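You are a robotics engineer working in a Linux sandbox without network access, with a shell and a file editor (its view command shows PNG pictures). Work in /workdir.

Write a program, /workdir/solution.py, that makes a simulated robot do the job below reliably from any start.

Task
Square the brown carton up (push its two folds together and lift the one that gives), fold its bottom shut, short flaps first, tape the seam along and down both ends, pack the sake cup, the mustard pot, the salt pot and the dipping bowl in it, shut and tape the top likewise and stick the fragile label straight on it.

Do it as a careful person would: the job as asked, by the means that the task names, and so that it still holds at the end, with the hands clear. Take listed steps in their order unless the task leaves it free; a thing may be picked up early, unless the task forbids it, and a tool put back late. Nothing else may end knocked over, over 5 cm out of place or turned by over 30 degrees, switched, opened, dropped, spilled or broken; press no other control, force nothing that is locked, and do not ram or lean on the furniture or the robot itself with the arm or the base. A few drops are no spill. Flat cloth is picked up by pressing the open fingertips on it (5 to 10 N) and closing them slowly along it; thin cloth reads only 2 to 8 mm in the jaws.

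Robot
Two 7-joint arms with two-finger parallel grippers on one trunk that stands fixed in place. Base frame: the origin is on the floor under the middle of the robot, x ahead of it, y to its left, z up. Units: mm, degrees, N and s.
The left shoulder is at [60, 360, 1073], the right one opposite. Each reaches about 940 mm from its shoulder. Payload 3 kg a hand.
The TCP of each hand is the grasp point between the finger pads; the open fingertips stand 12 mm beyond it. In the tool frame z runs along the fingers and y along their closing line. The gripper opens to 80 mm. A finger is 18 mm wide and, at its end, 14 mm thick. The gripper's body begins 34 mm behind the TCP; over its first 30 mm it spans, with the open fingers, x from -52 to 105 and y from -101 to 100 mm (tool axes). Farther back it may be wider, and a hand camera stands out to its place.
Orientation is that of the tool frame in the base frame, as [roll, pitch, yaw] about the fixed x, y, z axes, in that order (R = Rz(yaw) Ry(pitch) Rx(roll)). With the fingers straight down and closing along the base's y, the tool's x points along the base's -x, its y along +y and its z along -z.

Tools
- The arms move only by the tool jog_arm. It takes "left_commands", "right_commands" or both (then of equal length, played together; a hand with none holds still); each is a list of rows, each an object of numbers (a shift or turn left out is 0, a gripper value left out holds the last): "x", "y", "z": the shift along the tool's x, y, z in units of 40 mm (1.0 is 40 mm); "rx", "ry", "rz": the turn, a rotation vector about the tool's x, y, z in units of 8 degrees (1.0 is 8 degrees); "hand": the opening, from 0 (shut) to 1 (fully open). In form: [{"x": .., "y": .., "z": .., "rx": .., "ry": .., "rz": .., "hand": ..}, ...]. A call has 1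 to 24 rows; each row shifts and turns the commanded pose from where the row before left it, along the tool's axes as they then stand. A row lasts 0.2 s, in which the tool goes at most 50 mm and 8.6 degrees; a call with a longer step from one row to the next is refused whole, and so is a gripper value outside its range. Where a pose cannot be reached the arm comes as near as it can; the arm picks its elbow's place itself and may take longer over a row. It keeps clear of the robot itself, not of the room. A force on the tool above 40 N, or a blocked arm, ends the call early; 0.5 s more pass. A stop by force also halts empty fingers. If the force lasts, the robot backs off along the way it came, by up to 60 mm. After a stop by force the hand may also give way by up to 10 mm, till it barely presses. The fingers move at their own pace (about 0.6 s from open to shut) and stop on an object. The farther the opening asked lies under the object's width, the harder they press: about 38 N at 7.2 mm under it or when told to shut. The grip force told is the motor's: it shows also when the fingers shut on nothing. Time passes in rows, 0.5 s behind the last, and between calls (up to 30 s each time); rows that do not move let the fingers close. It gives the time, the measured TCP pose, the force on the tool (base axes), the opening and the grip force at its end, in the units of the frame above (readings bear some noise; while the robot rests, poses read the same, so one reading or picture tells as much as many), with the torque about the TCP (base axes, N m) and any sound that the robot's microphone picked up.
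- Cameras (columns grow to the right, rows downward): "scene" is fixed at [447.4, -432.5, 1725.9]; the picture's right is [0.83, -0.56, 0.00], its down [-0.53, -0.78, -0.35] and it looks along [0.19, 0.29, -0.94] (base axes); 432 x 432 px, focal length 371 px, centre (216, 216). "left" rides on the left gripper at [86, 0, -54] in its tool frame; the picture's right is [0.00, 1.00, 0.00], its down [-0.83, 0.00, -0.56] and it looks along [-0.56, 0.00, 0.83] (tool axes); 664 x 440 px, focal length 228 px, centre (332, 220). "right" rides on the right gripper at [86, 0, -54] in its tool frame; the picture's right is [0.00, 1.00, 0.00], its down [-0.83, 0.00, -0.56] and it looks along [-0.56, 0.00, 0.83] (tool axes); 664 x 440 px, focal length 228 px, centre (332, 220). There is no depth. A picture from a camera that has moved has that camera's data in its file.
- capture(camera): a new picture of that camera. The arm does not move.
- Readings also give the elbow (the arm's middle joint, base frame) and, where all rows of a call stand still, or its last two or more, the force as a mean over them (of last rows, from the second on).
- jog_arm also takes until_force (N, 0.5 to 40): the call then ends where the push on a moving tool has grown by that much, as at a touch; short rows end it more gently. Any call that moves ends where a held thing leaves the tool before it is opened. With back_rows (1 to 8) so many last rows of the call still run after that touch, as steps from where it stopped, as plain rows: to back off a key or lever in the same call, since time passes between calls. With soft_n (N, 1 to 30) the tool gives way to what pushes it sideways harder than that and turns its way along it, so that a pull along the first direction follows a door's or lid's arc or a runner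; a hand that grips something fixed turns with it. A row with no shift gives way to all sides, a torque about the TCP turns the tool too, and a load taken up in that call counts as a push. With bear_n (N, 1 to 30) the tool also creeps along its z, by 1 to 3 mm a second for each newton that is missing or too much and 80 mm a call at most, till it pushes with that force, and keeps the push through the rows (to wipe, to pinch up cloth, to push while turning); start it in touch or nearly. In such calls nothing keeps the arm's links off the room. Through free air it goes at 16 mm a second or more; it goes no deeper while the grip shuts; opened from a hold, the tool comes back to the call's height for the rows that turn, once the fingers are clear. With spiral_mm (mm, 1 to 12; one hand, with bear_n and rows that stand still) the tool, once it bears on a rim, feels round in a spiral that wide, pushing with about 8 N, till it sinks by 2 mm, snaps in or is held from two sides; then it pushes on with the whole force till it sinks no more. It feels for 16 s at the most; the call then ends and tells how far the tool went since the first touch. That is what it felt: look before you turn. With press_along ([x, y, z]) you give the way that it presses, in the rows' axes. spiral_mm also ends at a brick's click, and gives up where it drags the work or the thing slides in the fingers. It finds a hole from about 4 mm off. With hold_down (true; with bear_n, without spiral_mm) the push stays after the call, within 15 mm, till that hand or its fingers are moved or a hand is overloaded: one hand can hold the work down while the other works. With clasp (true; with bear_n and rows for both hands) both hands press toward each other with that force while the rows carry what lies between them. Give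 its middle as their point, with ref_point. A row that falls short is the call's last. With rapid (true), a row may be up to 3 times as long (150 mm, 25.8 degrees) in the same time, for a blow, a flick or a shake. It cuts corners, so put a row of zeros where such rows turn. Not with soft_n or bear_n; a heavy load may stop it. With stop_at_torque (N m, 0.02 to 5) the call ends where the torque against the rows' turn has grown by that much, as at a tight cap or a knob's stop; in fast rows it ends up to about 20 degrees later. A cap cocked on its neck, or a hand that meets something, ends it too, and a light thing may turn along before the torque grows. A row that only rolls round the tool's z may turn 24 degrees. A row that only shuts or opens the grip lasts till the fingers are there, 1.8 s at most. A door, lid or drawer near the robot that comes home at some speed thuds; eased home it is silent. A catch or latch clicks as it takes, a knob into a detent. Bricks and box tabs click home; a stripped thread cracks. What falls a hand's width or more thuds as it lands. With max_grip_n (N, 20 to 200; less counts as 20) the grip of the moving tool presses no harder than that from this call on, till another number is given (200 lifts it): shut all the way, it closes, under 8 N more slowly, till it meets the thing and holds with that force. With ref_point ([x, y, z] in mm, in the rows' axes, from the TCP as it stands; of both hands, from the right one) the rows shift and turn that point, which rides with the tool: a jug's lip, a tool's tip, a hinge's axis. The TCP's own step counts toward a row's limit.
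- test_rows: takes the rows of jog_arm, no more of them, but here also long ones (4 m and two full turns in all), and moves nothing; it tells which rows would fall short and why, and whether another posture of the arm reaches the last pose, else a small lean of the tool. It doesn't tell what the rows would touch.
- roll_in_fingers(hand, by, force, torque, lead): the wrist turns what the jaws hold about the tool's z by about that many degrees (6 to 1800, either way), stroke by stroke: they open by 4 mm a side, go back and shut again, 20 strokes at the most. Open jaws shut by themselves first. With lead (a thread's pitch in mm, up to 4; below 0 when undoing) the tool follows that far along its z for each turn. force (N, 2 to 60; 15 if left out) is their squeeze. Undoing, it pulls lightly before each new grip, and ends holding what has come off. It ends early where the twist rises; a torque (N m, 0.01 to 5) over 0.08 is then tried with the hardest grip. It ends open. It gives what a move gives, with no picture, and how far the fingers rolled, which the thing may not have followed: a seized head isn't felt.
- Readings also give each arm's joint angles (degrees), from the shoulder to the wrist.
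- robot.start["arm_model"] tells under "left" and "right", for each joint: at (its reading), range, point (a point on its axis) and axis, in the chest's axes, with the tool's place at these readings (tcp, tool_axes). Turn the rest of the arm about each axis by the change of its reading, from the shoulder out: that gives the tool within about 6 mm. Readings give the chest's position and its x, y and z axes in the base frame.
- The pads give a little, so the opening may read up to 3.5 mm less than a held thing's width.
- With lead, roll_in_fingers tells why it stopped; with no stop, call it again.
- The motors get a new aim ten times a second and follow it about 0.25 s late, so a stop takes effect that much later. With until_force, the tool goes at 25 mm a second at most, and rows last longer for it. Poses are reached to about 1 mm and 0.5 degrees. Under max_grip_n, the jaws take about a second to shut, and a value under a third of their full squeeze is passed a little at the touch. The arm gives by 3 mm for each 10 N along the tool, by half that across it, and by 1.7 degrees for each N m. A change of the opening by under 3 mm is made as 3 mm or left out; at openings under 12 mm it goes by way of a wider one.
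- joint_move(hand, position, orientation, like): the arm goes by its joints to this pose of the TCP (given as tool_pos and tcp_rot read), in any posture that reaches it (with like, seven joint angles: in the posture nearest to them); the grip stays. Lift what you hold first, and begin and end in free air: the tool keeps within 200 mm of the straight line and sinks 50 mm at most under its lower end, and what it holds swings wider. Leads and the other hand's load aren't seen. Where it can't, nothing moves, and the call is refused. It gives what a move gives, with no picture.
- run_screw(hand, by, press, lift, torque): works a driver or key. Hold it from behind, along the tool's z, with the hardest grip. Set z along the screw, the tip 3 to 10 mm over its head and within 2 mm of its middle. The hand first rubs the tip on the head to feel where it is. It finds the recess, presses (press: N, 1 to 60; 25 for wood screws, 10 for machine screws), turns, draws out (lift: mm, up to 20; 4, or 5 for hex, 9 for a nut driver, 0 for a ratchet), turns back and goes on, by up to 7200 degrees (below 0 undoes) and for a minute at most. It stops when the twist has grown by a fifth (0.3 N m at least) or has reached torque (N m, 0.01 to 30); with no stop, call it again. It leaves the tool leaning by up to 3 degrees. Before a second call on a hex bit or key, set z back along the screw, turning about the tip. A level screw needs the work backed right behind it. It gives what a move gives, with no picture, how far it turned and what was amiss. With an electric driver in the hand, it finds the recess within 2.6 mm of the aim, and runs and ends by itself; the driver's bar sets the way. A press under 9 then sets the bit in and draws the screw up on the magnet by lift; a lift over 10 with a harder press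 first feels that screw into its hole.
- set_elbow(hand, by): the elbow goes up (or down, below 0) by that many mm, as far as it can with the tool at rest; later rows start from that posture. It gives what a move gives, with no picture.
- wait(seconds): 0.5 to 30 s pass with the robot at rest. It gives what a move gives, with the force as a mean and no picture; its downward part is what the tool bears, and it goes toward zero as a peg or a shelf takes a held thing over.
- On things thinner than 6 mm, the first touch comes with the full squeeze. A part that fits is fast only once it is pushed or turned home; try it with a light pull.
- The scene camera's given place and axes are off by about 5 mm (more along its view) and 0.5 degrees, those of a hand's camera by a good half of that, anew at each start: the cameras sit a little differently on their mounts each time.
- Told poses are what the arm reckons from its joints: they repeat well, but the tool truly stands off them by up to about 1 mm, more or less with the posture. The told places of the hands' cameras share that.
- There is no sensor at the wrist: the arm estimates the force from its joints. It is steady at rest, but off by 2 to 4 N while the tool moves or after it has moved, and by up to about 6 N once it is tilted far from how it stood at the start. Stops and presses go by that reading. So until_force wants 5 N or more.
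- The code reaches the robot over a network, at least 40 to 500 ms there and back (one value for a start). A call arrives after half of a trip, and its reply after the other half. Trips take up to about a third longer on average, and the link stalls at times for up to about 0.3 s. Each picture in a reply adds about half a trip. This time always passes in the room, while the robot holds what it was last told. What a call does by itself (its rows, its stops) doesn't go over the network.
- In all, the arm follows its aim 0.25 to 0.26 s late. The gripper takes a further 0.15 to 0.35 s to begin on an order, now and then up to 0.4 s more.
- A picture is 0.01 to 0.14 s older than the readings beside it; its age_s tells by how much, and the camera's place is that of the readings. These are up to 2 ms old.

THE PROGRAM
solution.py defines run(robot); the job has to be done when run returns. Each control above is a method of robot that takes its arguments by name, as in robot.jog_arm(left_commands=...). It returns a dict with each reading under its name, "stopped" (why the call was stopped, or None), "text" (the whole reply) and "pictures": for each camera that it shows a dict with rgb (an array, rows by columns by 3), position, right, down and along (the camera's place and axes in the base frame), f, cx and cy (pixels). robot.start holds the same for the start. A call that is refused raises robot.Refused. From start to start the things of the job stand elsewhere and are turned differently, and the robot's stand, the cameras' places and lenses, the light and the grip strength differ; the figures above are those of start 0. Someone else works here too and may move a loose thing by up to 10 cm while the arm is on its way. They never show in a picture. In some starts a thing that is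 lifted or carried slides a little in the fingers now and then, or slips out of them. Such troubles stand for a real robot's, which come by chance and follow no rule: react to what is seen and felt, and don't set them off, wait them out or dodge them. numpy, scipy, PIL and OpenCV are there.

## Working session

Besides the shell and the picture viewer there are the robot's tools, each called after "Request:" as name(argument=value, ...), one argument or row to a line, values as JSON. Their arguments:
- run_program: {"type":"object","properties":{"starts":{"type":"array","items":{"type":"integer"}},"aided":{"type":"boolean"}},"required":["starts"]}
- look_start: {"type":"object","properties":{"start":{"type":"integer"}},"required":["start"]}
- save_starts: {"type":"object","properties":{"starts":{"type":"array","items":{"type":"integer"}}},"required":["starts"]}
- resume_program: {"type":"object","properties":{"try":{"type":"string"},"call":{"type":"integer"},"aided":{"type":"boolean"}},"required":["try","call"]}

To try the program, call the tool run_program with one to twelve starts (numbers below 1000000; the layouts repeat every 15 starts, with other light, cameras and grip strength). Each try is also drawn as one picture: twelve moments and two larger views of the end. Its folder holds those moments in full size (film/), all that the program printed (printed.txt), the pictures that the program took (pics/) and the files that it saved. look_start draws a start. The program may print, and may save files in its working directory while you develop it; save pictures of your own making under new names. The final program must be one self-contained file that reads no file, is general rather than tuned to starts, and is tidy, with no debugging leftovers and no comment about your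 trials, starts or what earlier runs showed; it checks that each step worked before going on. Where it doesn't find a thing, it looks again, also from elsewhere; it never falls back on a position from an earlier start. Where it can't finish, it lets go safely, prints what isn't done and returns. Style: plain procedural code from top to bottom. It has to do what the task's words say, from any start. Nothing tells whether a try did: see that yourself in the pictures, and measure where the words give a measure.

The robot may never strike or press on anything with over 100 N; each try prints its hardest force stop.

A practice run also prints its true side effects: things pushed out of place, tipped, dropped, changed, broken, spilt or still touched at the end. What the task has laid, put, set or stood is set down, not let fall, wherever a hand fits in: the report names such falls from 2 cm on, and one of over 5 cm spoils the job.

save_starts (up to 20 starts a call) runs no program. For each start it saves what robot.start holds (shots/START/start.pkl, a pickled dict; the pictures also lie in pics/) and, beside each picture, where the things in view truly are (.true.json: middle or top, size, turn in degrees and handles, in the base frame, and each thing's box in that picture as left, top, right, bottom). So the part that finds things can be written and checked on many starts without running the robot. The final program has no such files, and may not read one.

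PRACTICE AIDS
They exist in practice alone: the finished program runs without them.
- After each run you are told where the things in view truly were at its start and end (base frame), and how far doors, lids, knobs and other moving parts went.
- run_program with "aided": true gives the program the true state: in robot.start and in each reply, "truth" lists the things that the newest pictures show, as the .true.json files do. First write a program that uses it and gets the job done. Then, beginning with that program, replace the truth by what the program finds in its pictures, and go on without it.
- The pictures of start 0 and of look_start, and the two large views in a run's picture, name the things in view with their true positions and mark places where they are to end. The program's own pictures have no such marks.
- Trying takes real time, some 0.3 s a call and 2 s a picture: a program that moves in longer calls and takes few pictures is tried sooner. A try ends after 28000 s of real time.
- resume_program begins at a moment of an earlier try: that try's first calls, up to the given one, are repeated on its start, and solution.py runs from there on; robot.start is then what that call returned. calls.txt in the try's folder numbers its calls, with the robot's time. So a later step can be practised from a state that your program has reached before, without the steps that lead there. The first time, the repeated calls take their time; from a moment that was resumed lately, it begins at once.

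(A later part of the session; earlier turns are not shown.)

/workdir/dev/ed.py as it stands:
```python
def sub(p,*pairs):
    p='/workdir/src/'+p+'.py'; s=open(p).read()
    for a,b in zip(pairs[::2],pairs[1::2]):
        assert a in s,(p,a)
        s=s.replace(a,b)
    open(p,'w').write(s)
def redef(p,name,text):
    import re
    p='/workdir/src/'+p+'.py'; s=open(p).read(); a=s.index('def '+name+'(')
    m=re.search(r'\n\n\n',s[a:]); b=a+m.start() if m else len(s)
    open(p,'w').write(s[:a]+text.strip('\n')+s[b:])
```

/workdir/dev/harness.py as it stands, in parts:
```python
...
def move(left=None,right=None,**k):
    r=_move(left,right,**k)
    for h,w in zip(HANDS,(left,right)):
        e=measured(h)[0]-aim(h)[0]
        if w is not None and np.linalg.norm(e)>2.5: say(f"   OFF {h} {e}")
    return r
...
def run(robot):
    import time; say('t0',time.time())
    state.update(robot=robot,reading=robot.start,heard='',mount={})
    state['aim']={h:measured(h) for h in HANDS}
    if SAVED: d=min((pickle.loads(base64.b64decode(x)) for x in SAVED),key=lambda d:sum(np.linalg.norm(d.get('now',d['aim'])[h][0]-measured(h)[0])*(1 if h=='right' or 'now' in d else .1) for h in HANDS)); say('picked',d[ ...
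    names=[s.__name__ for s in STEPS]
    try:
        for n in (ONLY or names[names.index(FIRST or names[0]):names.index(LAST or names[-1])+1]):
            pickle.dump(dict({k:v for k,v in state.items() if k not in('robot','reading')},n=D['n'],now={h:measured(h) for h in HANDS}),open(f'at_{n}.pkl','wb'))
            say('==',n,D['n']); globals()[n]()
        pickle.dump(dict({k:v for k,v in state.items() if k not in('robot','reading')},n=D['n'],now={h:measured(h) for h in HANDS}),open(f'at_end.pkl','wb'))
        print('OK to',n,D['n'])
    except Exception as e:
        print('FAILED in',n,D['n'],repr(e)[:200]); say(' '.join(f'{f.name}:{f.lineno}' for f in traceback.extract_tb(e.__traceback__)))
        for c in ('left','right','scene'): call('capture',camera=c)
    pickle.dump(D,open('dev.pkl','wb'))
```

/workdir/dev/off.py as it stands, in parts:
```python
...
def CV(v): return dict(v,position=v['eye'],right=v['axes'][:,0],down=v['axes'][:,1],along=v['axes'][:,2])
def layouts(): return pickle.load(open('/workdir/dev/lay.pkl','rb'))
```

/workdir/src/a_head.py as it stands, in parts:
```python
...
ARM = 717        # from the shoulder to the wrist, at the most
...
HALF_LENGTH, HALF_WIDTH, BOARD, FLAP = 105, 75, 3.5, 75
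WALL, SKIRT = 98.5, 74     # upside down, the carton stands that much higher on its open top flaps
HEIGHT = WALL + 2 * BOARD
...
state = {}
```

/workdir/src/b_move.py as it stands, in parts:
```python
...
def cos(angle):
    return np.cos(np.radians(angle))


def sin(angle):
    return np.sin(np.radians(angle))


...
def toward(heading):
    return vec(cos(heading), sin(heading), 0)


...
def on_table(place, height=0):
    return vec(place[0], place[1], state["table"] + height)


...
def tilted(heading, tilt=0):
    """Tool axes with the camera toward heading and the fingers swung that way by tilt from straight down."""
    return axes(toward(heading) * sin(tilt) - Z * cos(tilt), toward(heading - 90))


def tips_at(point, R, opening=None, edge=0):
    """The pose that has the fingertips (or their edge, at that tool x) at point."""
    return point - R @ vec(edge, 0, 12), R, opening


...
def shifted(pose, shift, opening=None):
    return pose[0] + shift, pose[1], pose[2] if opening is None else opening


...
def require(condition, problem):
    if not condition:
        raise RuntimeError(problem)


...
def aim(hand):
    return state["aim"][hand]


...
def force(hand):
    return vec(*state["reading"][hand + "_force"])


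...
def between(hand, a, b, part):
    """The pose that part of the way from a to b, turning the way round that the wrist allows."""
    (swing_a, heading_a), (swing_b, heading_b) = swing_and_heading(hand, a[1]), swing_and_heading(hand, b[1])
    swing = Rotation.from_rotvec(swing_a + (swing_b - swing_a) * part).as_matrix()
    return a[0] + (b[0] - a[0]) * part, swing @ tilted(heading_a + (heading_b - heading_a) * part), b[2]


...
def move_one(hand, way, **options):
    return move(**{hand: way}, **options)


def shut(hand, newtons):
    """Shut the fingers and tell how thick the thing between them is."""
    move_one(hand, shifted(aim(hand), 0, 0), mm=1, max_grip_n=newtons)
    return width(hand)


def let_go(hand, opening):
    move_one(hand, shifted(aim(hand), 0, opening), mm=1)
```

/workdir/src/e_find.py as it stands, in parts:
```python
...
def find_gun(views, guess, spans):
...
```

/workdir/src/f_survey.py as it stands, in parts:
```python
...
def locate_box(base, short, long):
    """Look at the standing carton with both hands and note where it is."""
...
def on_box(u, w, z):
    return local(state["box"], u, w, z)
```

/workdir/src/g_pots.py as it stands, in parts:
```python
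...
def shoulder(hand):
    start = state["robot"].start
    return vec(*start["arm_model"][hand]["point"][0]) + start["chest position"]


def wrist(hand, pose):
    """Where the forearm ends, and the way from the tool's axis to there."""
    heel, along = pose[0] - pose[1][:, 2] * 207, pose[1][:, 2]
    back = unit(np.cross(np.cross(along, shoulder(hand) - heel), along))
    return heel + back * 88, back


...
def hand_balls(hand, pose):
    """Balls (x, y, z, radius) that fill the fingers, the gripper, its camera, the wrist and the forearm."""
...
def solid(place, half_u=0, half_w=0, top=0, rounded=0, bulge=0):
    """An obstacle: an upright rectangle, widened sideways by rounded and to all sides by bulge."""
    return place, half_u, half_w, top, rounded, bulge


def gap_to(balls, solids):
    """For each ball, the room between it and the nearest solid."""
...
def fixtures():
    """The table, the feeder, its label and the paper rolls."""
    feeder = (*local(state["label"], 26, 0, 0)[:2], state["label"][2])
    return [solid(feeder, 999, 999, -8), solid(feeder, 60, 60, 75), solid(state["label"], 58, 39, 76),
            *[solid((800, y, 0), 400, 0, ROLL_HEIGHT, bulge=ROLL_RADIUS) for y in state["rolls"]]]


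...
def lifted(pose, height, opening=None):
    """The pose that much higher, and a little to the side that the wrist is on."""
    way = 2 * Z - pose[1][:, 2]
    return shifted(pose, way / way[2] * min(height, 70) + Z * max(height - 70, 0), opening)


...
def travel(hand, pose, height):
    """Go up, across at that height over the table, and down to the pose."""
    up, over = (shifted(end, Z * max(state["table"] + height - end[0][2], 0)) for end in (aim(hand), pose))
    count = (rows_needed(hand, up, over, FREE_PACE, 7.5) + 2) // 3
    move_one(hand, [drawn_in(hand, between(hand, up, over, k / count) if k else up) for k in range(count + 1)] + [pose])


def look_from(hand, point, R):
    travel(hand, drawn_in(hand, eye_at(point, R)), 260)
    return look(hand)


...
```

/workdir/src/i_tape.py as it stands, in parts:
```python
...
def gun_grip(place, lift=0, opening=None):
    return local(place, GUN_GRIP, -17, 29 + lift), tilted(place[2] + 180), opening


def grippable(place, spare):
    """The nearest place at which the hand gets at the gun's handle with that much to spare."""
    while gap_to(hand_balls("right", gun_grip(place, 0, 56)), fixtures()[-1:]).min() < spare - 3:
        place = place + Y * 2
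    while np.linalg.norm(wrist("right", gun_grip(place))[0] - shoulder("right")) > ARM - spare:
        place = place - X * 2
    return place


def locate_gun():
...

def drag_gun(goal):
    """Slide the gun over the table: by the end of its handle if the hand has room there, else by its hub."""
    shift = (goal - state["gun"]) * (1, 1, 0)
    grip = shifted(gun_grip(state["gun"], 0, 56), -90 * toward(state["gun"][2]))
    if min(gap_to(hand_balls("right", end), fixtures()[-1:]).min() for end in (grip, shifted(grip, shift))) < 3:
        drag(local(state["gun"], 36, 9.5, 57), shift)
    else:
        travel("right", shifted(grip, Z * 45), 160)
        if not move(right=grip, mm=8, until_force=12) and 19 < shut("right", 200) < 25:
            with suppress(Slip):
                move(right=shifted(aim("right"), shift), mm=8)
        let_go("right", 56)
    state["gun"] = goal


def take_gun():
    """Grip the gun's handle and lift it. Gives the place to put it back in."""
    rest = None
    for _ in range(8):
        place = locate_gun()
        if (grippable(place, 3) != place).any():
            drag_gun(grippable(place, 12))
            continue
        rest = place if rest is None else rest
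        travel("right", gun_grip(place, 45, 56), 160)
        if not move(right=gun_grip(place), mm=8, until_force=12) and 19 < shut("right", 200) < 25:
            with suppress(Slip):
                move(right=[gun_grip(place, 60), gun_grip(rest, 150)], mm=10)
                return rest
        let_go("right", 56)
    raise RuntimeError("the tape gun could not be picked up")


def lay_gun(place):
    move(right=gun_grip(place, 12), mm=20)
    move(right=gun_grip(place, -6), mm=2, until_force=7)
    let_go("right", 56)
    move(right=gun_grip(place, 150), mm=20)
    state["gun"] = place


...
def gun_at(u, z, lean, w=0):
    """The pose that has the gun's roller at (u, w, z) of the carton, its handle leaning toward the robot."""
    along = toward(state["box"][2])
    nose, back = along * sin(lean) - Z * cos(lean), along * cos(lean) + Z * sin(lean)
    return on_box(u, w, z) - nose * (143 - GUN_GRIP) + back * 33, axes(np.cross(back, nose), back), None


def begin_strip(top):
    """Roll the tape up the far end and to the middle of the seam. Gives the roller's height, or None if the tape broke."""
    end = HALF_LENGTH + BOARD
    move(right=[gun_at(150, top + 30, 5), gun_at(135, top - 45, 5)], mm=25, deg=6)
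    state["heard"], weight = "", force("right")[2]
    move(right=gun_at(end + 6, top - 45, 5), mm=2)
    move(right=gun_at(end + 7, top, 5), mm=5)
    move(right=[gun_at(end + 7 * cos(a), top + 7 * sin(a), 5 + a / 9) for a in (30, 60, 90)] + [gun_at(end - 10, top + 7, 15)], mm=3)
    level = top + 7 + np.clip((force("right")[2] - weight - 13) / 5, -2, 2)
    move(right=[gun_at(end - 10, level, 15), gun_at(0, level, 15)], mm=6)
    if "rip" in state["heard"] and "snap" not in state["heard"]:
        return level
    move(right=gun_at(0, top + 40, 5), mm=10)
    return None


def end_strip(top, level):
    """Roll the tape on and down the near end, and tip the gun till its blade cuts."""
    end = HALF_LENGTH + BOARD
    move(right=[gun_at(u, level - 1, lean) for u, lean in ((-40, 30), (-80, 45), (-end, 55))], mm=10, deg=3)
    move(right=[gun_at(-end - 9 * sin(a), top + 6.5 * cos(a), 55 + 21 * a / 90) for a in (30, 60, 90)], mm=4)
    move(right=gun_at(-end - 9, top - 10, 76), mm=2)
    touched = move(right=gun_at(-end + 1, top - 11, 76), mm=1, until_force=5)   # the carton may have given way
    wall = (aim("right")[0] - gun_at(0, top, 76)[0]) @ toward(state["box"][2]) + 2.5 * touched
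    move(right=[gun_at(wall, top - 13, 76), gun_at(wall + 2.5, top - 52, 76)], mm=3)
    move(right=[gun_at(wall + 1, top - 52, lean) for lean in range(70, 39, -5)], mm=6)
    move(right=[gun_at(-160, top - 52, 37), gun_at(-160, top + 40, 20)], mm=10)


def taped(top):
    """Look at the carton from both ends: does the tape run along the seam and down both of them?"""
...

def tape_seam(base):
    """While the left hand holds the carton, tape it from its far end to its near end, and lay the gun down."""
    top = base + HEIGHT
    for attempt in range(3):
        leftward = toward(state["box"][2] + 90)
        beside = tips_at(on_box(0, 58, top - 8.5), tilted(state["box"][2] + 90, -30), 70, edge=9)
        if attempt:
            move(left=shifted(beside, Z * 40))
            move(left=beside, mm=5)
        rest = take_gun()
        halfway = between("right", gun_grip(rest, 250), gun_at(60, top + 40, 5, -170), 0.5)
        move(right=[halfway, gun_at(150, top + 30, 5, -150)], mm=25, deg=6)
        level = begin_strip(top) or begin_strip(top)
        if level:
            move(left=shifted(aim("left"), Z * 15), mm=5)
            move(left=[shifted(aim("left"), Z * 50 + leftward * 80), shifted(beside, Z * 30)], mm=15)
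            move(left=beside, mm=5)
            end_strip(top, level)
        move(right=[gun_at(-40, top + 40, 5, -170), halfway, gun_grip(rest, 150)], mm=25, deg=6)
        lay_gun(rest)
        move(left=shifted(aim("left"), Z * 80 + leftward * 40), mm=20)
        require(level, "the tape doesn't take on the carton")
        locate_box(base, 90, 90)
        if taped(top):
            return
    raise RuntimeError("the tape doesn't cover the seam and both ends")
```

```bash
cd /workdir; cat src/c_camera.py src/d_fit.py src/e_find.py src/f_survey.py; sed -n '/^def let_go/,$p' src/b_move.py
```

```text
# ---------------------------------------------------------------- cameras

def seated(picture, mount):
    """A camera's place and axes (right, down, along as columns), corrected by how it sits on its mount."""
    R = np.column_stack([picture["right"], picture["down"], picture["along"]])
    return picture["position"] + R @ mount[:3], R @ Rotation.from_rotvec(mount[3:], degrees=True).as_matrix()


def project(view, points):
    seen = (points - view["eye"]) @ view["axes"]
    depth = np.maximum(seen[..., 2:], 1e-3)
    return seen[..., :2] / depth * view["f"] + (view["cx"] - 0.5, view["cy"] - 0.5)


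def sight_lines(view, pixels):
    """Unit vectors through pixels, in the camera's own axes."""
    lines = np.column_stack([(pixels - (view["cx"] - 0.5, view["cy"] - 0.5)) / view["f"], np.ones(len(pixels))])
    return lines / np.linalg.norm(lines, axis=1, keepdims=True)


def hide(view, corners):
    """Mark what lies behind a convex body as not seen."""
    outline = cv2.convexHull(np.clip(project(view, corners), -5000, 5000).astype(np.int32))
    cv2.fillConvexPoly(view["clear"], outline, 0)


def make_view(hand, picture):
    view = dict(picture, hand=hand, clear=np.ones(picture["rgb"].shape[:2], np.uint8))
    view["eye"], view["axes"] = seated(picture, state["mount"].get(hand, np.zeros(6)))
    (tcp, R, _), gap, spare = measured(hand), width(hand) / 2, 2 if hand in state["mount"] else 9
    for side in (-1, 1):
        finger = [(x * (half + spare), side * (gap + y), z) for x in (-1, 1)
                  for half, thick, z in ((9, 15, 12 + spare), (12, 30, -40)) for y in (-spare, thick + spare)]
        hide(view, tcp + vec(*finger) @ R.T)
    hide(view, tcp + vec(*itertools.product((-30, 20), (-104, 104), (-34 + spare, -60))) @ R.T)
    return view


def look(hand):
    return make_view(hand, call("capture", camera=hand)["pictures"][hand])


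def calibrate(views):
    """Find how both hand cameras sit on their mounts from features that several pictures share."""
    sift, pairs = cv2.SIFT_create(1500, contrastThreshold=0.008), []
    features = [sift.detectAndCompute(cv2.cvtColor(view["rgb"], cv2.COLOR_RGB2GRAY), view["clear"]) for view in views]
    for i, j in itertools.combinations(range(len(views)), 2):
        matches = [best for best, second in cv2.BFMatcher().knnMatch(features[i][1], features[j][1], k=2)
                   if best.distance < 0.8 * second.distance]
        if matches:
            pairs.append((i, sight_lines(views[i], vec(*[features[i][0][m.queryIdx].pt for m in matches]) - 0.25),
                          j, sight_lines(views[j], vec(*[features[j][0][m.trainIdx].pt for m in matches]) - 0.25)))

    def crossings(mounts):
        """For each match, by how many pixels the sight lines miss each other, and at what height."""
        cameras = [seated(view, mounts.reshape(2, 6)[HANDS.index(view["hand"])]) for view in views]
        misses, heights = [], []
        for i, a, j, b in pairs:
            a, b, base = a @ cameras[i][1].T, b @ cameras[j][1].T, cameras[j][0] - cameras[i][0]
            normal = np.cross(a, b)
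            size = np.linalg.norm(normal, axis=1) + 1e-9
            far_a, far_b = ((np.cross(base, line) * normal).sum(1) / size ** 2 for line in (b, a))
            misses.append(normal @ base / size / np.clip(np.hypot(far_a, far_b), 300, 2000) * views[i]["f"])
            heights.append(cameras[i][0][2] + far_a * a[:, 2])
        return np.concatenate(misses), np.concatenate(heights)

    mounts, spread = np.zeros(12), np.tile([3, 3, 5, 0.3, 0.3, 0.3], 2)
    for slack in (4, 1.2, 0.4):
        good = abs(crossings(mounts)[0]) < 4 * slack
        mounts = least_squares(lambda m: np.r_[crossings(m)[0][good], 0.3 * m / spread], mounts,
                               loss="cauchy", f_scale=slack, x_scale=spread).x
    require(good.sum() > 150, "the hand cameras' pictures share too little to calibrate them")
    state["mount"] = dict(zip(HANDS, mounts.reshape(2, 6)))
    for view in views:
        view["eye"], view["axes"] = seated(view, state["mount"][view["hand"]])
    return crossings(mounts)[1][good]


# ---------------------------------------------------------------- fitting outlines to pictures

def shades(view, blur):
    """Per pixel: how light, how red and how yellow it is (all as logarithms), and whether it is clear."""
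    if ("shades", blur) not in view:
        red, green, blue = np.log(cv2.GaussianBlur(view["rgb"].astype(np.float32), (0, 0), blur) + 20).transpose(2, 0, 1)
        view["shades", blur] = np.dstack([(red + green + blue) / 3, red - green, green - blue, view["clear"]])
    return view["shades", blur]


def sample(view, points, blur=0.7):
    pixels = np.clip(project(view, points), -9, 9999).astype(np.float32)
    values = cv2.remap(shades(view, blur), pixels.reshape(len(pixels), -1, 2), None, cv2.INTER_LINEAR)
    return values.reshape(*points.shape[:-1], 4)


def outline(corners, spacing, contrast, closed=True):
    """Rows of (point, direction, contrast) along a polygon. The contrast weighs by how much its left side is
    lighter, redder and yellower than its right side; zeros stand for any difference."""
    corners, rows = vec(*corners), []
    for a, b in list(zip(corners, np.roll(corners, -1, 0)))[:None if closed else -1]:
        count = max(1, round(np.linalg.norm(b - a) / spacing))
        rows += [(*a + (b - a) * (k + 0.5) / count, *unit(b - a), *contrast) for k in range(count)]
    return vec(*rows)


def rectangle(u0, u1, w0, w1, z):
    return [(u0, w0, z), (u1, w0, z), (u1, w1, z), (u0, w1, z)]


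def circle(u, w, z, radius):
    return [vec(u, w, z) + toward(angle) * radius / cos(9) for angle in range(0, 360, 18)]


def silhouette(view, place, corners, spacing, contrast):
    """The outline that a convex body at about this place shows to a camera."""
    pixels = project(view, vec(*[local(place, *corner) for corner in corners])).astype(np.float32)
    return outline(vec(*corners)[cv2.convexHull(pixels, clockwise=True, returnPoints=False).ravel()], spacing, contrast)


def match(views, edges, places, step):
    """How well the edges show in the views (1 at best), for each place (x, y, heading, rise)."""
    R = Rotation.from_euler("z", places[:, 2:3], degrees=True).as_matrix().transpose(0, 2, 1).astype(np.float32)
    origins = (places[:, None, [0, 1, 3]] + Z * state["table"]).astype(np.float32)
    total = seen = 0
    for view, rows in zip(views, edges):
        points = origins + rows[:, :3].astype(np.float32) @ R
        left = np.cross(view["eye"].astype(np.float32) - points, rows[:, 3:6].astype(np.float32) @ R)
        left *= max(1.6, 0.7 * step) / np.sqrt((left * left).sum(-1, keepdims=True))
        inner, outer = (sample(view, points + side * left, 0.7 if step < 5 else 1.5) for side in (1, -1))
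        change, clear = (inner - outer)[..., :3], inner[..., 3] * outer[..., 3] > 0.99
        strength = np.where(rows[:, 6:].any(1), (change * rows[:, 6:]).sum(-1), abs(change) @ vec(4, 8, 6))
        total, seen = total + (strength / np.hypot(strength, 1) * clear).sum(1), seen + clear.sum(1)
    return total / np.maximum(seen, 0.7 * np.sqrt(len(views)) * np.mean([len(rows) for rows in edges]))


def fit(views, edges, guess, spans, step):
    """Search round a place, coarse to fine, by spans in x, y, heading and rise. Gives the place and its match."""
    edges = edges if isinstance(edges, list) else [edges] * len(views)
    best, spans = np.r_[guess, 0, 0][:4], np.r_[spans, 0, 0][:4]
    per_mm = vec(1, 1, np.degrees(1 / max(np.hypot(*rows[:, :2].T).mean() for rows in edges)), 1)
    while True:
        ranges = [np.arange(-n, n + 1) for n in np.ceil(spans / per_mm / step - 1e-6)]
        places = best + vec(*itertools.product(*ranges)) * per_mm * step
        scores = np.concatenate([match(views, edges, places[k:k + 2000], step) for k in range(0, len(places), 2000)])
        best = places[scores.argmax()]
        if step < 0.4:
            return best, scores.max()
        spans, step = (spans > 0) * per_mm * step, step / 2


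# ---------------------------------------------------------------- finding things

def find_flat(views, guess, spans, rise):
    """The flat carton's middle and the heading from its left fold to its right one."""
    half = [(-181, 0, 6), (-181, -50, 6), (-177.5, -52, 7), (-177.5, -123, 7), (-33, -123, 12), (-28, -127, 13),
            (178, -127, 12), (178, -52, 12), (181.5, -50, 11), (181.5, 0, 11)]
    corners = half + [(u, -w, z) for u, w, z in half[-2:0:-1]]
    place = fit(views, outline(corners, 70, CARD), guess, spans, 10)[0]
    place, score = fit(views, outline(corners, 15, CARD), place, (6, 6, 2, rise), 3)
    return place if score > 0.4 else None


def find_gun(views, guess, spans):
    hub = outline(circle(36, 9.5, 54.5, 37), 99, RED)
    place = fit(views, np.vstack([hub, outline(rectangle(-153, -28, -30, -4, 35), 25, RED)]), guess, spans, 10)[0]
    handle = rectangle(-153.5, -28, -28, -6.5, 16) + rectangle(-153.5, -28, -28, -6.5, 42)
    edges = [np.vstack([hub, silhouette(view, place, handle, 15, RED)]) for view in views]
    place, score = fit(views, edges, place, (4, 4, 4), 2)
    return place[:3] if score > 0.45 else None


def find_label(views, guess, spans, height=FEEDER):
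    """The label's middle and the heading from its free end to its red band."""
    edges = np.vstack([outline(rectangle(-57, 57, -38, 38, height), 19, WHITE), outline(rectangle(25, 52, -33, 33, height), 19, RED)])
    place, score = fit(views, edges, guess, spans, 8)
    return place[:3] if score > 0.52 else None


def pot_of_colour(shade):
    miss, name = min((np.linalg.norm((shade - colour) / (0.17, 0.25)), name) for name, (_, _, colour) in POTS.items())
    return name if miss < 1 else None


def find_pot(views, name, guess, spans):
    """A pot is a dark mouth in a rim of its own colour."""
    height, mouth, _ = POTS[name]
    edges, rim = outline(circle(0, 0, height, mouth), 99, DARK), vec(*circle(0, 0, height, mouth + 2.5))
    places = vec(*[(guess[0] + dx, guess[1] + dy, 0, 0) for dx in np.arange(-spans[0], spans[0] + 1, 4)
                   for dy in np.arange(-spans[1], spans[1] + 1, 4)])
    scores = match(views, [edges[::2]] * len(views), places, 4)
    for _ in range(8):
        peak = places[scores.argmax()]
        scores[np.linalg.norm(places - peak, axis=1) < 25] = -1
        place, score = fit(views, edges, peak, (6, 6), 2)
        shade = np.vstack([sample(view, rim + on_table(place)) for view in views])
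        shade = shade[shade[:, 3] > 0.99]
        if score > 0.55 and len(shade) and pot_of_colour(np.median(shade[:, 1:3], 0)) == name:
            return place[:3]
    return None


def find_rolls(views, left_of, right_of):
    """The y of both paper rolls' axes, which lie beyond these. If they don't show, they are taken to lie close by."""
    lowest, highest, edges = left_of + 40, right_of - 40 + ROLLS_APART, []
    middle = (lowest + highest) / 2
    for view in views:
        axis = vec(0, 0 if view["hand"] == "left" else -ROLLS_APART, ROLL_HEIGHT)
        sight = (view["eye"] - on_table((0, middle)) - axis) * (0, 1, 1)
        angle = np.degrees(np.arccos(ROLL_RADIUS / np.linalg.norm(sight)))
        flanks = [axis + turn(X, side * angle) @ unit(sight) * ROLL_RADIUS for side in (1, -1)]
        edges.append(np.vstack([outline([flank - X * 100, flank + X * 100], 15, ANY, False) for flank in flanks]))
    place, score = fit(views, edges, (800, middle), (0, abs(highest - middle)), 2)
    return (place[1], place[1] - ROLLS_APART) if score > 0.6 else (left_of + 80, right_of - 120)


def box_faces(base, short, long, skew=0):
    """Walls and upper flaps of the standing carton, each as (corner, side, side). The flaps' angles count inward
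    from upright; skew is by how much the corners are off square."""
    walls, flaps = [], []
    for heading in (0, 90, 180, 270):
        out, along, end = toward(heading), toward(heading + 90), heading % 180 == 0
        depth, half = (HALF_LENGTH, HALF_WIDTH) if end else (HALF_WIDTH, HALF_LENGTH)
        hinge, angle = (base + WALL, short) if end else (base + WALL + BOARD, long)
        walls.append((out * (depth + BOARD) - along * (half + BOARD), along * 2 * (half + BOARD), Z * hinge))
        flaps.append((out * (depth + 2) - along * (half - 2) + Z * (hinge + BOARD * sin(angle)), along * 2 * (half - 2),
                      (Z * cos(angle) - out * sin(angle)) * FLAP))
    return vec(*walls, *flaps) @ vec(X, toward(90 + skew), Z)


def unhidden(rows, view, place, faces):
    """Those rows of an outline that none of the faces hides from the camera."""
    eye = turn(Z, -place[2]) @ (view["eye"] - on_table(place))
    keep = np.ones(len(rows), bool)
    for corner, a, b in faces:
        to_face = np.linalg.inv(np.column_stack([a, b, unit(np.cross(a, b))]))
        start, end = (rows[:, :3] - corner) @ to_face.T, to_face @ (eye - corner)
        crossing = (start + (end - start) * start[:, 2:] / (start[:, 2:] - end[2]))[:, :2]
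        keep &= (start[:, 2] * np.sign(end[2]) > -1) | (abs(crossing - 0.5) > 0.505).any(1)
    return rows[keep]


def find_box(views, guess, spans, shape):
    def fit_faces(place, skew, with_flaps, spans, step):
        faces = box_faces(*shape, skew)
        rows = [outline([c + b, c, c + a], 20 if with_flaps else 10, ANY, False) for c, a, b in faces[:4]]
        if shape[2] == 90:
            rows.append(outline([(*c[:2], shape[0] + HEIGHT - 1) for c, _, _ in faces[:4]], 10, ANY))
        elif with_flaps:
            rows += [outline([c, c + b, c + a + b, c + a], 20, ANY, False) for c, a, b in faces[4:]]
        return fit(views, [unhidden(np.vstack(rows), view, place, faces) for view in views], place, spans, step)

    rough = fit_faces(guess, 0, True, spans, 4)[0]
    place, score = max((fit_faces(rough, skew, False, (3, 3, 1.5), 1.5) for skew in range(-5, 6)), key=lambda found: found[1])
    return place[:3], score


def survey():
    """Look at the bench from several sides, calibrate the hand cameras and find the things of the job."""
    views = [make_view(hand, state["reading"]["pictures"][hand]) for hand in HANDS]
    stations = [((600, 180, 1100, 180, 12), (600, -350, 1100, 180, 12)),
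                ((640, 90, 1040, 90, 10), (640, -260, 1040, 120, 10)),
                ((780, 160, 1060, 0, 30), (780, -380, 1060, 360, 30)),
                ((700, 250, 1010, 150, 30), (720, -480, 1010, 240, 30))]
    for offset in (vec(0, 0, 0), vec(-50, -60, 60)):
        for pair in stations:
            move(*[eye_at(station[:3] + offset, tilted(*station[3:])) for station in pair])
            views += [look(hand) for hand in HANDS]
        heights = calibrate(views)
        heights = heights[(heights > 550) & (heights < 900)]
        commonest = max(heights, key=lambda z: (abs(heights - z) < 3).sum())
        state["table"] = np.percentile(heights[abs(heights - commonest) < 16], 25)
        flat = find_flat(views[3::2], (740, -220, -90), (120, 300, 40), 12)
        if flat is None:
            continue
        state["table"] += flat[3]
        state["box"] = flat[:3]
        state["gun"] = find_gun(views[3::2], (820, -540, 5), (170, 250, 55))
        state["label"] = find_label(views[2::2], (860, 180, 0), (110, 250, 45))
        state["pots"] = {name: find_pot(views[2:], name, (750, 100), (220, 400)) for name in POTS}
        if all(place is not None for place in (state["gun"], state["label"], *state["pots"].values())):
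            leftmost = max(state["label"][1] + 35, *(place[1] for place in state["pots"].values()))
            state["rolls"], state["gun home"] = find_rolls(views, leftmost, state["gun"][1] - 50), state["gun"]
            return
    raise RuntimeError("not all things of the job can be seen")


def station(hand, place):
    """A pose high beside the carton, from which the hand's camera sees it."""
    heading = 120 if hand == "left" else 240
    return drawn_in(hand, eye_at(on_table(place, 380) + toward(heading) * 280, tilted(heading, -8)))


def locate_box(base, short, long):
    """Look at the standing carton with both hands and note where it is."""
    for offset, spans in (((0, 0, 0), (16, 16, 7)), ((-40, 0, 0), (110, 110, 20))):
        move(*[station(hand, state["box"] + offset) for hand in HANDS])
        views = [look(hand) for hand in HANDS]
        place, score = find_box(views, state["box"], spans, (base, short, long))
        if score > 0.45:
            state["box"] = place
            return place
    raise RuntimeError("the carton doesn't stand as it should")


def on_box(u, w, z):
    return local(state["box"], u, w, z)


def let_go(hand, opening):
    move_one(hand, shifted(aim(hand), 0, opening), mm=1)
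```

```bash
cd /workdir; cat src/g_pots.py
```

```text
# ---------------------------------------------------------------- room for the hand

def shoulder(hand):
    start = state["robot"].start
    return vec(*start["arm_model"][hand]["point"][0]) + start["chest position"]


def wrist(hand, pose):
    """Where the forearm ends, and the way from the tool's axis to there."""
    heel, along = pose[0] - pose[1][:, 2] * 207, pose[1][:, 2]
    back = unit(np.cross(np.cross(along, shoulder(hand) - heel), along))
    return heel + back * 88, back


def reach_to_spare(hand, pose):
    """The mm left till the arm is stretched, or the degrees left till the wrist is wound up, whichever is less."""
    arm = wrist(hand, pose)[0] - shoulder(hand)
    wound = swing_and_heading(hand, pose[1])[1] - heading_of(arm) - (135 if hand == "left" else 225)
    return min(ARM - np.linalg.norm(arm), 155 - abs(wound))


def drawn_in(hand, pose):
    """The pose, moved toward the robot if the arm doesn't reach it."""
    while np.linalg.norm(arm := wrist(hand, pose)[0] - shoulder(hand)) > ARM - 2:
        pose = shifted(pose, -3 * toward(heading_of(arm)))
    return pose


def hand_balls(hand, pose):
    """Balls (x, y, z, radius) that fill the fingers, the gripper, its camera, the wrist and the forearm."""
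    gap = pose[2] / 2
    balls = [(0, side * (gap + y), z, r) for side in (-1, 1) for y, z, r in ((7, 4, 10), (12, -18, 13))]
    balls += [(0, y, -54, 21) for y in range(-84, 85, 21)] + [(0, y, -80, 30) for y in (-75, 75)]
    balls += [(43 * cos(a), 43 * sin(a), -55, 11) for a in range(0, 360, 45)]
    balls += [(x, y, -59, 19) for x in (72, 98) for y in (-10, 10)] + [(0, 0, z, 52) for z in (-105, -155, -205)]
    balls = vec(*balls)
    balls[:, :3] = pose[0] + balls[:, :3] @ pose[1].T
    centre, back = wrist(hand, pose)
    bracket = np.cross(pose[1][:, 2], back) * (-75 if hand == "left" else 75)
    forearm = unit(shoulder(hand) - centre)
    return np.vstack([balls, *[(*centre + shift, 55) for shift in (0, bracket, bracket + forearm * 80, forearm * 180)]])


def solid(place, half_u=0, half_w=0, top=0, rounded=0, bulge=0):
    """An obstacle: an upright rectangle, widened sideways by rounded and to all sides by bulge."""
    return place, half_u, half_w, top, rounded, bulge


def gap_to(balls, solids):
    """For each ball, the room between it and the nearest solid."""
    gaps = np.full(len(balls), np.inf)
    for place, half_u, half_w, top, rounded, bulge in solids:
        u, w, z = ((balls[:, :3] - on_table(place)) @ np.column_stack([toward(place[2]), toward(place[2] + 90), Z])).T
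        aside = np.maximum(np.hypot(np.maximum(abs(u) - half_u, 0), np.maximum(abs(w) - half_w, 0)) - rounded, 0)
        gaps = np.minimum(gaps, np.hypot(aside, np.maximum(z - top, 0)) - bulge - balls[:, 3])
    return gaps


def fixtures():
    """The table, the feeder, its label and the paper rolls."""
    feeder = (*local(state["label"], 26, 0, 0)[:2], state["label"][2])
    return [solid(feeder, 999, 999, -8), solid(feeder, 60, 60, 75), solid(state["label"], 58, 39, 76),
            *[solid((800, y, 0), 400, 0, ROLL_HEIGHT, bulge=ROLL_RADIUS) for y in state["rolls"]]]


def other_pots(name):
    return [solid(place, top=POTS[other][0], rounded=POT_RADIUS) for other, place in state["pots"].items() if other != name]


def open_box(place):
    return [solid(place, HALF_LENGTH + 38, HALF_WIDTH + 4, 170), solid(place, HALF_LENGTH + 4, HALF_WIDTH + 54, 162)]


def pack_spot():
    """Where the carton is packed: as far from the pots as the tape gun and the left arm's reach allow."""
    return vec(676, np.clip(state["gun"][1] + 215, -260, -175), ACROSS)


# ---------------------------------------------------------------- handling pots

def pot_pose(place, heading, tilt, short, height, opening=70):
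    """A hold of the pot at place, with the TCP at that height and that much short of the pot's axis."""
    return on_table(place, height) - toward(heading) * short * np.sign(tilt), tilted(heading, tilt), opening


def lifted(pose, height, opening=None):
    """The pose that much higher, and a little to the side that the wrist is on."""
    way = 2 * Z - pose[1][:, 2]
    return shifted(pose, way / way[2] * min(height, 70) + Z * max(height - 70, 0), opening)


def best_hold(place, solids, hands=HANDS, tilts=(0, 15, 30, 45, 52), shorts=(0,), height=POT_GRIP, step=15):
    """The roomiest way to hold a pot at a place, as (room, hand, heading, tilt, short, height)."""
    holds = []
    for hand, part, tilt, short in itertools.product(hands, range(15, 360, step), tilts, shorts):
        heading = LOWEST_HEADING[hand] // 15 * 15 + part
        pose = pot_pose(place, heading, tilt, short, height)
        room = reach_to_spare(hand, pose)
        room = min(room, gap_to(hand_balls(hand, pose), solids).min()) if room > 0 else -99
        ease = min(room, 22) + min(room, 5) - 0.06 * abs(tilt) - 0.01 * abs(heading - 180) - 0.8 * short
        holds.append((ease, room, hand, heading, tilt, short, height))
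    return max(holds)[1:]


def travel(hand, pose, height):
    """Go up, across at that height over the table, and down to the pose."""
    up, over = (shifted(end, Z * max(state["table"] + height - end[0][2], 0)) for end in (aim(hand), pose))
    count = (rows_needed(hand, up, over, FREE_PACE, 7.5) + 2) // 3
    move_one(hand, [drawn_in(hand, between(hand, up, over, k / count) if k else up) for k in range(count + 1)] + [pose])


def look_from(hand, point, R):
    travel(hand, drawn_in(hand, eye_at(point, R)), 260)
    return look(hand)


def drag(point, shift):
    """Press the right fingertips on a thing's top at point, and slide it over the table."""
    def room(pose):
        return min(min(reach_to_spare("right", end), *gap_to(hand_balls("right", end), fixtures()[1:]), 15)
                   for end in (pose, shifted(pose, shift)))

    press = max((tips_at(point, tilted(heading, tilt), 40, edge=-9)
                 for tilt in (0, 15, 30, 45, 55) for heading in (*range(180, 391, 15), *range(165, 74, -15))), key=room)
    travel("right", shifted(press, Z * 12), 160)
    if move(right=shifted(press, -Z * 10), mm=2, until_force=8):
        move(right=[shifted(aim("right"), way - Z * 3.5) for way in (0, shift)], mm=6)
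    move(right=shifted(aim("right"), Z * 40), mm=10)


def stand_aside(hand):
    pose = on_table((480, 430 if hand == "left" else -450), 330), tilted(180), 80
    if np.linalg.norm(aim(hand)[0] - pose[0]) > 5:
        travel(hand, pose, 260)


def search_pots():
    """Look for the loose pots again and note where they stand."""
    stand_aside("right")
    views = [look_from("left", on_table((x, y), 380), tilted(heading, 25))
             for x, y, heading in ((600, 60, 150), (640, state["rolls"][0] - 130, 180), (780, 60, 0))]
    for name in state["pots"]:
        place = find_pot(views, name, (750, 100), (230, 420))
        require(place is not None, f"the {name} doesn't stand anywhere in sight")
        state["pots"][name] = place


def leave_pot(hand):
    let_go(hand, 70)
    move_one(hand, lifted(aim(hand), 60), mm=12)


def pick_pot(name, hold):
    """Take a pot and lift it a little. False if it isn't where it was noted; then its new place is noted."""
    _, hand, *grip = hold
    stand_aside(HANDS[hand == "left"])
    noted = state["pots"][name]
    travel(hand, lifted(pot_pose(noted, *grip), 60, 80), 240)
    place = find_pot([look(hand)], name, noted, (120, 120))
    if place is not None:
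        state["pots"][name] = place
        if np.linalg.norm(place - noted) > 7:
            return False
        pose = pot_pose(place, *grip)
        move_one(hand, [lifted(pose, 40), pose], mm=8, until_force=12)
        if np.linalg.norm(aim(hand)[0] - pose[0]) < 4 and 30 < shut(hand, 25) < 58:
            move_one(hand, lifted(aim(hand), 60), mm=12)
            return True
    leave_pot(hand)
    search_pots()
    return False


def free_spot(name, hold, keep_out, solids):
    """A free spot near the packing place where this hold can set the pot down, and the pose for that."""
    _, hand, _, tilt, short, height = hold
    front = min(640, *(place[0] for place in state["pots"].values()))
    spots = vec(*[(x, y, state["table"] + 30, POT_RADIUS) for x in np.arange(front, 860, 12) for y in np.arange(-60, state["rolls"][0], 12)])
    room = np.minimum(gap_to(spots, fixtures()[1:] + other_pots(name)), gap_to(spots - (0, 0, 30, 0), keep_out) + 20)
    wish = np.minimum(room, 50) - 0.12 * np.linalg.norm(spots[:, :2] - (640, pack_spot()[1] + 290), axis=1)
    spots = [spots[k] for k in np.argsort(-wish) if room[k] > 20 and np.linalg.norm(spots[k, :2] - state["pots"][name][:2]) > 25]
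    for spot in spots[:150]:
        room, _, *grip = best_hold(spot, solids, (hand,), (tilt,), (short,), height)
        if room > 6 and best_hold(spot, fixtures() + other_pots(name) + open_box(pack_spot()), tilts=(0, 30, 45))[0] > 6:
            return vec(*spot[:2], 0), pot_pose(spot, *grip, None)
    return None, None


def holds_for(names, boxes):
    """Ways to take one of these pots, the surest first: where it is tight, higher up and with the fingers' edges."""
    wide, tight = dict(shorts=(0, 8)), dict(tilts=(-30, -22, -14, -6, 2), step=5)
    for least, short, high in ((3, None, False), (2, 0, False), (-1, 0, True), (-2, 3, True), (-4, 6, True)):
        for name in names:
            solids = fixtures() + other_pots(name) + boxes
            way = wide if short is None else dict(tight, shorts=(short,), height=HIGHEST_GRIP[name] if high else POT_GRIP + 2)
            holds = sorted((best_hold(state["pots"][name], solids, (hand,), **way) for hand in HANDS), reverse=True)
            yield from ((name, hold, solids) for hold in holds if hold[0] > least)


def shift_pot(names, keep_out, boxes):
    """Carry the first of these pots that a hand has room for to a free spot."""
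    for name, hold, solids in holds_for(names, boxes):
        hand, (spot, pose) = hold[1], free_spot(name, hold, keep_out, solids)
        if spot is None:
            continue
        if pick_pot(name, hold):
            travel(hand, lifted(pose, 60), 240 if boxes else 150)
            move_one(hand, lifted(pose, 7), mm=8)
            move_one(hand, lifted(pose, -0.3), mm=1, until_force=7)
            leave_pot(hand)
            state["pots"][name] = spot
        return True
    return False


def free_pots(names, keep_out, boxes):
    """Shift one of these pots, or else a neighbour that hems it in."""
    def distance(other):
        return min(np.linalg.norm(state["pots"][other] - state["pots"][name]) for name in names)

    neighbours = [[other] for other in sorted(state["pots"], key=distance) if other not in names]
    require(any(shift_pot(group, keep_out, boxes) for group in [names] + neighbours), f"no hand can get at the {names[0]}")


def recover_pot(slip):
    leave_pot(slip.args[0])
    search_pots()


def clear_pots(keep_out):
    """Move those pots that stand where the carton needs room, or that it would shut off."""
    def in_the_way(name):
        place = state["pots"][name]
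        return (gap_to(vec((*on_table(place), POT_RADIUS)), keep_out)[0] < 0
                or best_hold(place, fixtures() + open_box(pack_spot()))[0] < 4)

    for _ in range(14):
        names = [name for name in POTS if in_the_way(name)]
        if not names:
            return
        try:
            free_pots(names, keep_out, [])
        except Slip as slip:
            recover_pot(slip)
    raise RuntimeError("the pots could not be moved out of the carton's way")
```

```bash
cd /workdir; cat src/j_pack.py src/k_label.py
```

```text
# ---------------------------------------------------------------- packing

def fetch_pot(name):
    """Take the pot with the right hand, held for packing. False if it first had to be found or moved within reach."""
    boxes = open_box(state["box"])
    hold = best_hold(state["pots"][name], fixtures() + other_pots(name) + boxes, ("right",), (30,))
    if hold[0] > 4:
        return pick_pot(name, hold)
    free_pots([name], [solid(state["box"], HALF_LENGTH + 125, 400)], boxes)
    return False


def in_box(u, w, z, roll=0, pivot=0, opening=None):
    """The right hand's pose in the carton with the TCP at (u, w, z) and the camera over the nearer long wall, then
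    rolled about a point pivot above the TCP so that the fingers swing toward greater u. The gripper is as long as
    the carton, so only this reaches the ends."""
    rolled = turn(toward(state["box"][2] + 90), -roll)
    return on_box(u, w, z + pivot) - rolled @ Z * pivot, rolled @ tilted(state["box"][2] + 90 * np.sign(w), 30), opening


def set_in(name, u, across, roll):
    """Fetch a pot and stand it on the carton's floor; across gives w at three heights on its way down."""
    floor = (2 * BOARD if roll else BOARD) + 14 * abs(sin(roll))
    way = [in_box(u, w, floor + POT_GRIP + height, roll, -POT_GRIP) for w, height in zip(across, (190, 45, 0))]
    for _ in range(12):
        try:
            if fetch_pot(name):
                travel("right", way[0], 240)
                move(right=way[1], mm=15)
                move(right=way[2], mm=4, until_force=15)
                require(aim("right")[0][2] < way[2][0][2] + 15, f"something is in the {name}'s way in the carton")
                let_go("right", width("right") + 11)
                move(right=shifted(aim("right"), Z * 30), mm=10)
                del state["pots"][name]
                return
        except Slip as slip:
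            recover_pot(slip)
    raise RuntimeError(f"the {name} could not be packed")


def push_to_end(side, w):
    """Put the shut fingers beside the pot just set down, and open them to slide it to that end."""
    move(right=in_box(0, w, 78, -12 * side, 60))
    shut("right", 20)
    move(right=[in_box(0, w, 44, -12 * side, 60), in_box(0, w, 44, 8 * side, 60)], mm=8, deg=4)
    move(right=[in_box(0, w, 44, 8 * side, 60, opening) for opening in range(14, 57, 6)], mm=1)
    move(right=in_box(0, w, 80, opening=46), mm=10)


def pack_pots():
    stand_aside("left")
    for name, u, across, roll in (("dipping bowl", 32, (-18, -37, -43), 17), ("mustard pot", -32, (-16, -33, -38), -17),
                                  ("salt pot", 0, (25, 44, 26), 0), ("sake cup", 0, (-18, -37, -41), 0)):
        set_in(name, u, across, roll)
        if roll:
            push_to_end(np.sign(roll), across[-1])
        move(right=in_box(0, across[0], 250), mm=20)
        locate_box(0, -27, -42)


# ---------------------------------------------------------------- the label

def label_pinch(point, heading, style, opening=None):
    """The left hand's pose with its fingertips at point, one over the other, pointing down toward heading. The style
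    gives the camera's side (1 is left) and how far the wrist is swung to the right in the plane of the pads."""
    side, swing = style
    R = turn(toward(heading + 90), -50) @ tilted(heading + 90 * side)
    return point - R[:, 2] * 12, turn(R[:, 1], side * swing) @ R, opening


def locate_label():
    for x, heading in ((720, 150), (660, 180)):
        view = look_from("left", on_table((x, state["label"][1]), 300), tilted(heading, 10))
        place = find_label([view], state["label"], (110, 110, 30))
        if place is not None:
            state["label"] = place
            return place
    raise RuntimeError("the label can't be seen on its feeder")


def peel_label():
    """Pinch the label's free end in a style that keeps clear of the paper roll, lift it off and tell the style."""
    def room(style):
        pose = label_pinch(local(place, -66, 0, FEEDER + 3), place[2], style, 36)
        return min(8, *gap_to(hand_balls("left", pose), fixtures()[3:]))

    place = locate_label()
    style = max(((1, 0), (1, 10), (-1, 0), (-1, 10), (-1, 20), (-1, 28)), key=room)
    travel("left", label_pinch(local(place, -72, 0, FEEDER + 12), place[2], style, 36), 240)
    move(left=[label_pinch(local(place, u, 0, FEEDER + z), place[2], style) for u, z in ((-66, 3), (-48, 3), (-44, 8))], mm=5)
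    shut("left", 20)
    move(left=label_pinch(local(place, -90, 0, 150), place[2], style), mm=4)
    move(left=label_pinch(local(place, -110, 0, 240), place[2], style), mm=15)
    return style


def lay_label(style):
    """Touch the carton with the label's far edge and lower the rest about it. The glue clings to the fingers,
    so the right hand holds the label down while they draw off."""
    heading = state["box"][2]
    arc = [label_pinch(on_box(57 - 100 * cos(a), LABEL_ASIDE, HEIGHT + 100 * sin(a)), heading, style)
           for a in np.linspace(55, 15 + 0.3 * style[1], 5)]
    press = tips_at(on_box(46, LABEL_ASIDE, HEIGHT - 3), tilted(heading - 70, -35), 12, edge=9)
    move(left=shifted(arc[0], Z * 40), mm=20)
    move(left=arc[0], mm=8)
    move(left=arc[1:], mm=4)
    travel("right", shifted(press, toward(heading - 70) * 120 + Z * 70), 260)
    move(right=shifted(press, Z * 14), mm=15)
    move(right=press, mm=3)
    let_go("left", 13)
    move(left=shifted(aim("left"), Z * 14 - toward(heading) * 30), mm=3)
    move(left=shifted(aim("left"), Z * 60 - toward(heading) * 30, 80), mm=8)
    move(right=shifted(press, toward(heading - 70) * 20 + Z * 70), mm=10)


def label_on_box():
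    move(*[station(hand, state["box"]) for hand in HANDS])
    return find_label([look(hand) for hand in HANDS], (*on_box(0, LABEL_ASIDE, 0)[:2], state["box"][2]), (40, 40, 30), HEIGHT)


def stick_label():
    stand_aside("right")
    for _ in range(3):
        lay_label(peel_label())
        place = label_on_box()
        if place is not None:
            break
    require(place is not None, "the label didn't get onto the carton")
    dabs = [tips_at(local(place, u, w, HEIGHT + z), tilted(place[2] + 180), 24)
            for w, direction in ((-8, 1), (8, -1)) for u in np.linspace(48, -48, 7)[::direction] for z in (7, -3, -3, -3, 7)]
    travel("right", shifted(dabs[0], Z * 25), 200)
    move(right=dabs, mm=5)
    move(right=shifted(dabs[-1], Z * 80), mm=20)
    place = label_on_box()
    require(place is not None and abs(place[2] - state["box"][2]) < 5, "the label isn't straight")
```

```bash
cd /workdir; cat > /tmp/e.py <<'EOF'
import sys; sys.path.insert(0,'/workdir/dev')
from ed import *
redef('i_tape','grippable','''
def gun_room(pose):
    """The room that the right hand has there from the paper roll and from the carton."""
    carton = solid(state["box"], HALF_LENGTH + BOARD, HALF_WIDTH + BOARD, SKIRT + HEIGHT)
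    return [gap_to(hand_balls("right", pose), [obstacle]).min() for obstacle in (fixtures()[-1], carton)]


def grippable(place, spare):
    """The nearest place at which the hand gets at the gun's handle with that much to spare."""
    while gun_room(gun_grip(place, 0, 56))[1] < spare - 3:
        place = place - Y * 2
    while gun_room(gun_grip(place, 0, 56))[0] < spare - 3:
        place = place + Y * 2
    while np.linalg.norm(wrist("right", gun_grip(place))[0] - shoulder("right")) > ARM - spare:
        place = place - X * 2
    return place
''')
sub('i_tape','''    if min(gap_to(hand_balls("right", end), fixtures()[-1:]).min() for end in (grip, shifted(grip, shift))) < 3:''','''    if min(gun_room(grip) + gun_room(shifted(grip, shift))) < 3:''',
'''def drag_gun(goal):''','''def recover_gun():
    """Find the gun after it has slipped out of the fingers."""
    let_go("right", 56)
    views = [look_from("right", on_table((x, y), 380), tilted(180, tilt)) for x, y, tilt in ((700, -470, 28), (560, -420, 15))]
    place = find_gun(views, (730, -450, 55), (240, 220, 180))
    require(place is not None, "the tape gun fell and doesn't lie anywhere in sight")
    state["gun"] = place


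def drag_gun(goal):''')
redef('i_tape','take_gun','''
def take_gun():
    """Grip the gun's handle and lift it. Gives the place to put it back in."""
    for _ in range(8):
        place = locate_gun()
        if (grippable(place, 3) != place).any():
            drag_gun(grippable(place, 12))
            continue
        travel("right", gun_grip(place, 45, 56), 160)
        if not move(right=gun_grip(place), mm=8, until_force=12) and 19 < shut("right", 200) < 25:
            rest = grippable(state["gun home"], 8)
            state["taken at"]["right"] = gun_grip(rest)
            move(right=[gun_grip(place, 60), gun_grip((*rest[:2], place[2]), 120), gun_grip(rest, 150)], mm=10)
            return rest
        let_go("right", 56)
    raise RuntimeError("the tape gun could not be picked up")
''')
redef('i_tape','begin_strip','''
def feel_wall(us, z, lean):
    """Edge the roller through these u till it bears on an end of the carton, and give that u."""
    way, pushes = toward(state["box"][2]) * np.sign(us[-1] - us[0]), []
    for u in us:
        move(right=gun_at(u, z, lean), mm=3)
        pushes.append(-force("right") @ way)
        if len(pushes) > 2 and pushes[-1] - min(pushes[1:]) > 5:
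            return u
    raise RuntimeError("the tape gun doesn't feel the carton's end")


def begin_strip(top):
    """Roll the tape up the far end and to the middle of the seam. Gives the u of that end as the roller felt it and
    the roller's height, or None if the tape broke."""
    move(right=[gun_at(150, top + 30, 5), gun_at(135, top - 45, 5)], mm=25, deg=6)
    state["heard"], weight = "", force("right")[2]
    end = feel_wall(range(131, 95, -2), top - 45, 5) - 6
    move(right=gun_at(end + 6, top, 5), mm=5)
    move(right=[gun_at(end + 7 * cos(a), top + 7 * sin(a), 5 + a / 9) for a in (30, 60, 90)] + [gun_at(end - 10, top + 7, 15)], mm=3)
    level = top + 7 + np.clip((force("right")[2] - weight - 13) / 5, -2, 2)
    move(right=[gun_at(end - 10, level, 15), gun_at(0, level, 15)], mm=6)
    if "rip" in state["heard"] and "snap" not in state["heard"]:
        return end, level
    move(right=gun_at(0, top + 40, 5), mm=10)
    return None
''')
redef('i_tape','end_strip','''
def end_strip(top, far_end, level):
    """Roll the tape on and down the near end, and tip the gun till its blade cuts."""
    end = far_end - 2 * (HALF_LENGTH + BOARD)
    move(right=[gun_at(u, level - 1, lean) for u, lean in ((-40, 30), (-80, 45), (end, 55))], mm=10, deg=3)
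    corner = [gun_at(end - off, top + up, lean) for off, up, lean in ((5, 5.5, 62), (10, 3, 69), (16, -2, 76), (16, -9, 76))]
    move(shifted(aim("left"), -Z * 4), corner, mm=4)
    wall = feel_wall(end + np.arange(-15, 6, 1.2), top - 9, 76)
    move(right=gun_at(wall + 1.5, top - 52, 76), mm=3)
    move(right=[gun_at(wall + 0.5, top - 52, lean) for lean in range(70, 39, -5)], mm=6)
    move(right=[gun_at(-160, top - 52, 37), gun_at(-160, top + 40, 20)], mm=10)
''')
redef('i_tape','tape_seam','''
def hold_beside_seam(top):
    press = tips_at(on_box(0, 50, top - 7), tilted(state["box"][2] + 90, -42), 70, edge=9)
    move(left=shifted(aim("left"), Z * 15), mm=5)
    move(left=[shifted(aim("left"), Z * 50 + toward(state["box"][2] + 90) * 80), shifted(press, Z * 30)], mm=20)
    move(left=press, mm=5)


def lay_strip(top):
    """While the left hand holds the carton, tape it from its far end to its near end, and lay the gun down."""
    rest = take_gun()
    halfway = between("right", gun_grip(rest, 250), gun_at(60, top + 40, 5, -170), 0.5)
    move(right=[halfway, gun_at(150, top + 30, 5, -150)], mm=25, deg=6)
    begun = begin_strip(top) or begin_strip(top)
    require(begun, "the tape doesn't take on the carton")
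    hold_beside_seam(top)
    end_strip(top, *begun)
    move(right=[gun_at(-40, top + 40, 5, -170), halfway, gun_grip(rest, 150)], mm=25, deg=6)
    lay_gun(rest)


def tape_seam(base):
    for _ in range(4):
        try:
            lay_strip(base + HEIGHT)
        except Slip:
            recover_gun()
            continue
        move(left=shifted(aim("left"), Z * 80 + toward(state["box"][2] + 90) * 40), mm=20)
        locate_box(base, 90, 90)
        if taped(base + HEIGHT):
            return
        hold_beside_seam(base + HEIGHT)
    raise RuntimeError("the tape doesn't cover the seam and both ends")
''')
sub('g_pots','''            move_one(hand, lifted(aim(hand), 60), mm=12)
            return True''','''            state["taken at"][hand] = aim(hand)
            move_one(hand, lifted(aim(hand), 60), mm=12)
            return True''')
EOF
python3 /tmp/e.py; sed -i "s/heard='',mount={})/heard='',mount={}); state['taken at']={}/" dev/harness.py; cat dev/watch; echo feel_wall taped >> dev/watch; dev/build from=063:tape_bottom
```

```text
find_box find_flat find_gun find_pot find_label feel_table pick_pot taped begin_strip
resume 063_start0 call 110
resume 063_start10 call 122
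resume 063_start12 call 101
resume 063_start14 call 112
resume 063_start6 call 120
resume 063_start8 call 95
built 1459
```

```bash
cd /workdir; dev/build from=063:tape_bottom last=tape_bottom | tail -1
```

```text
built 1459
```

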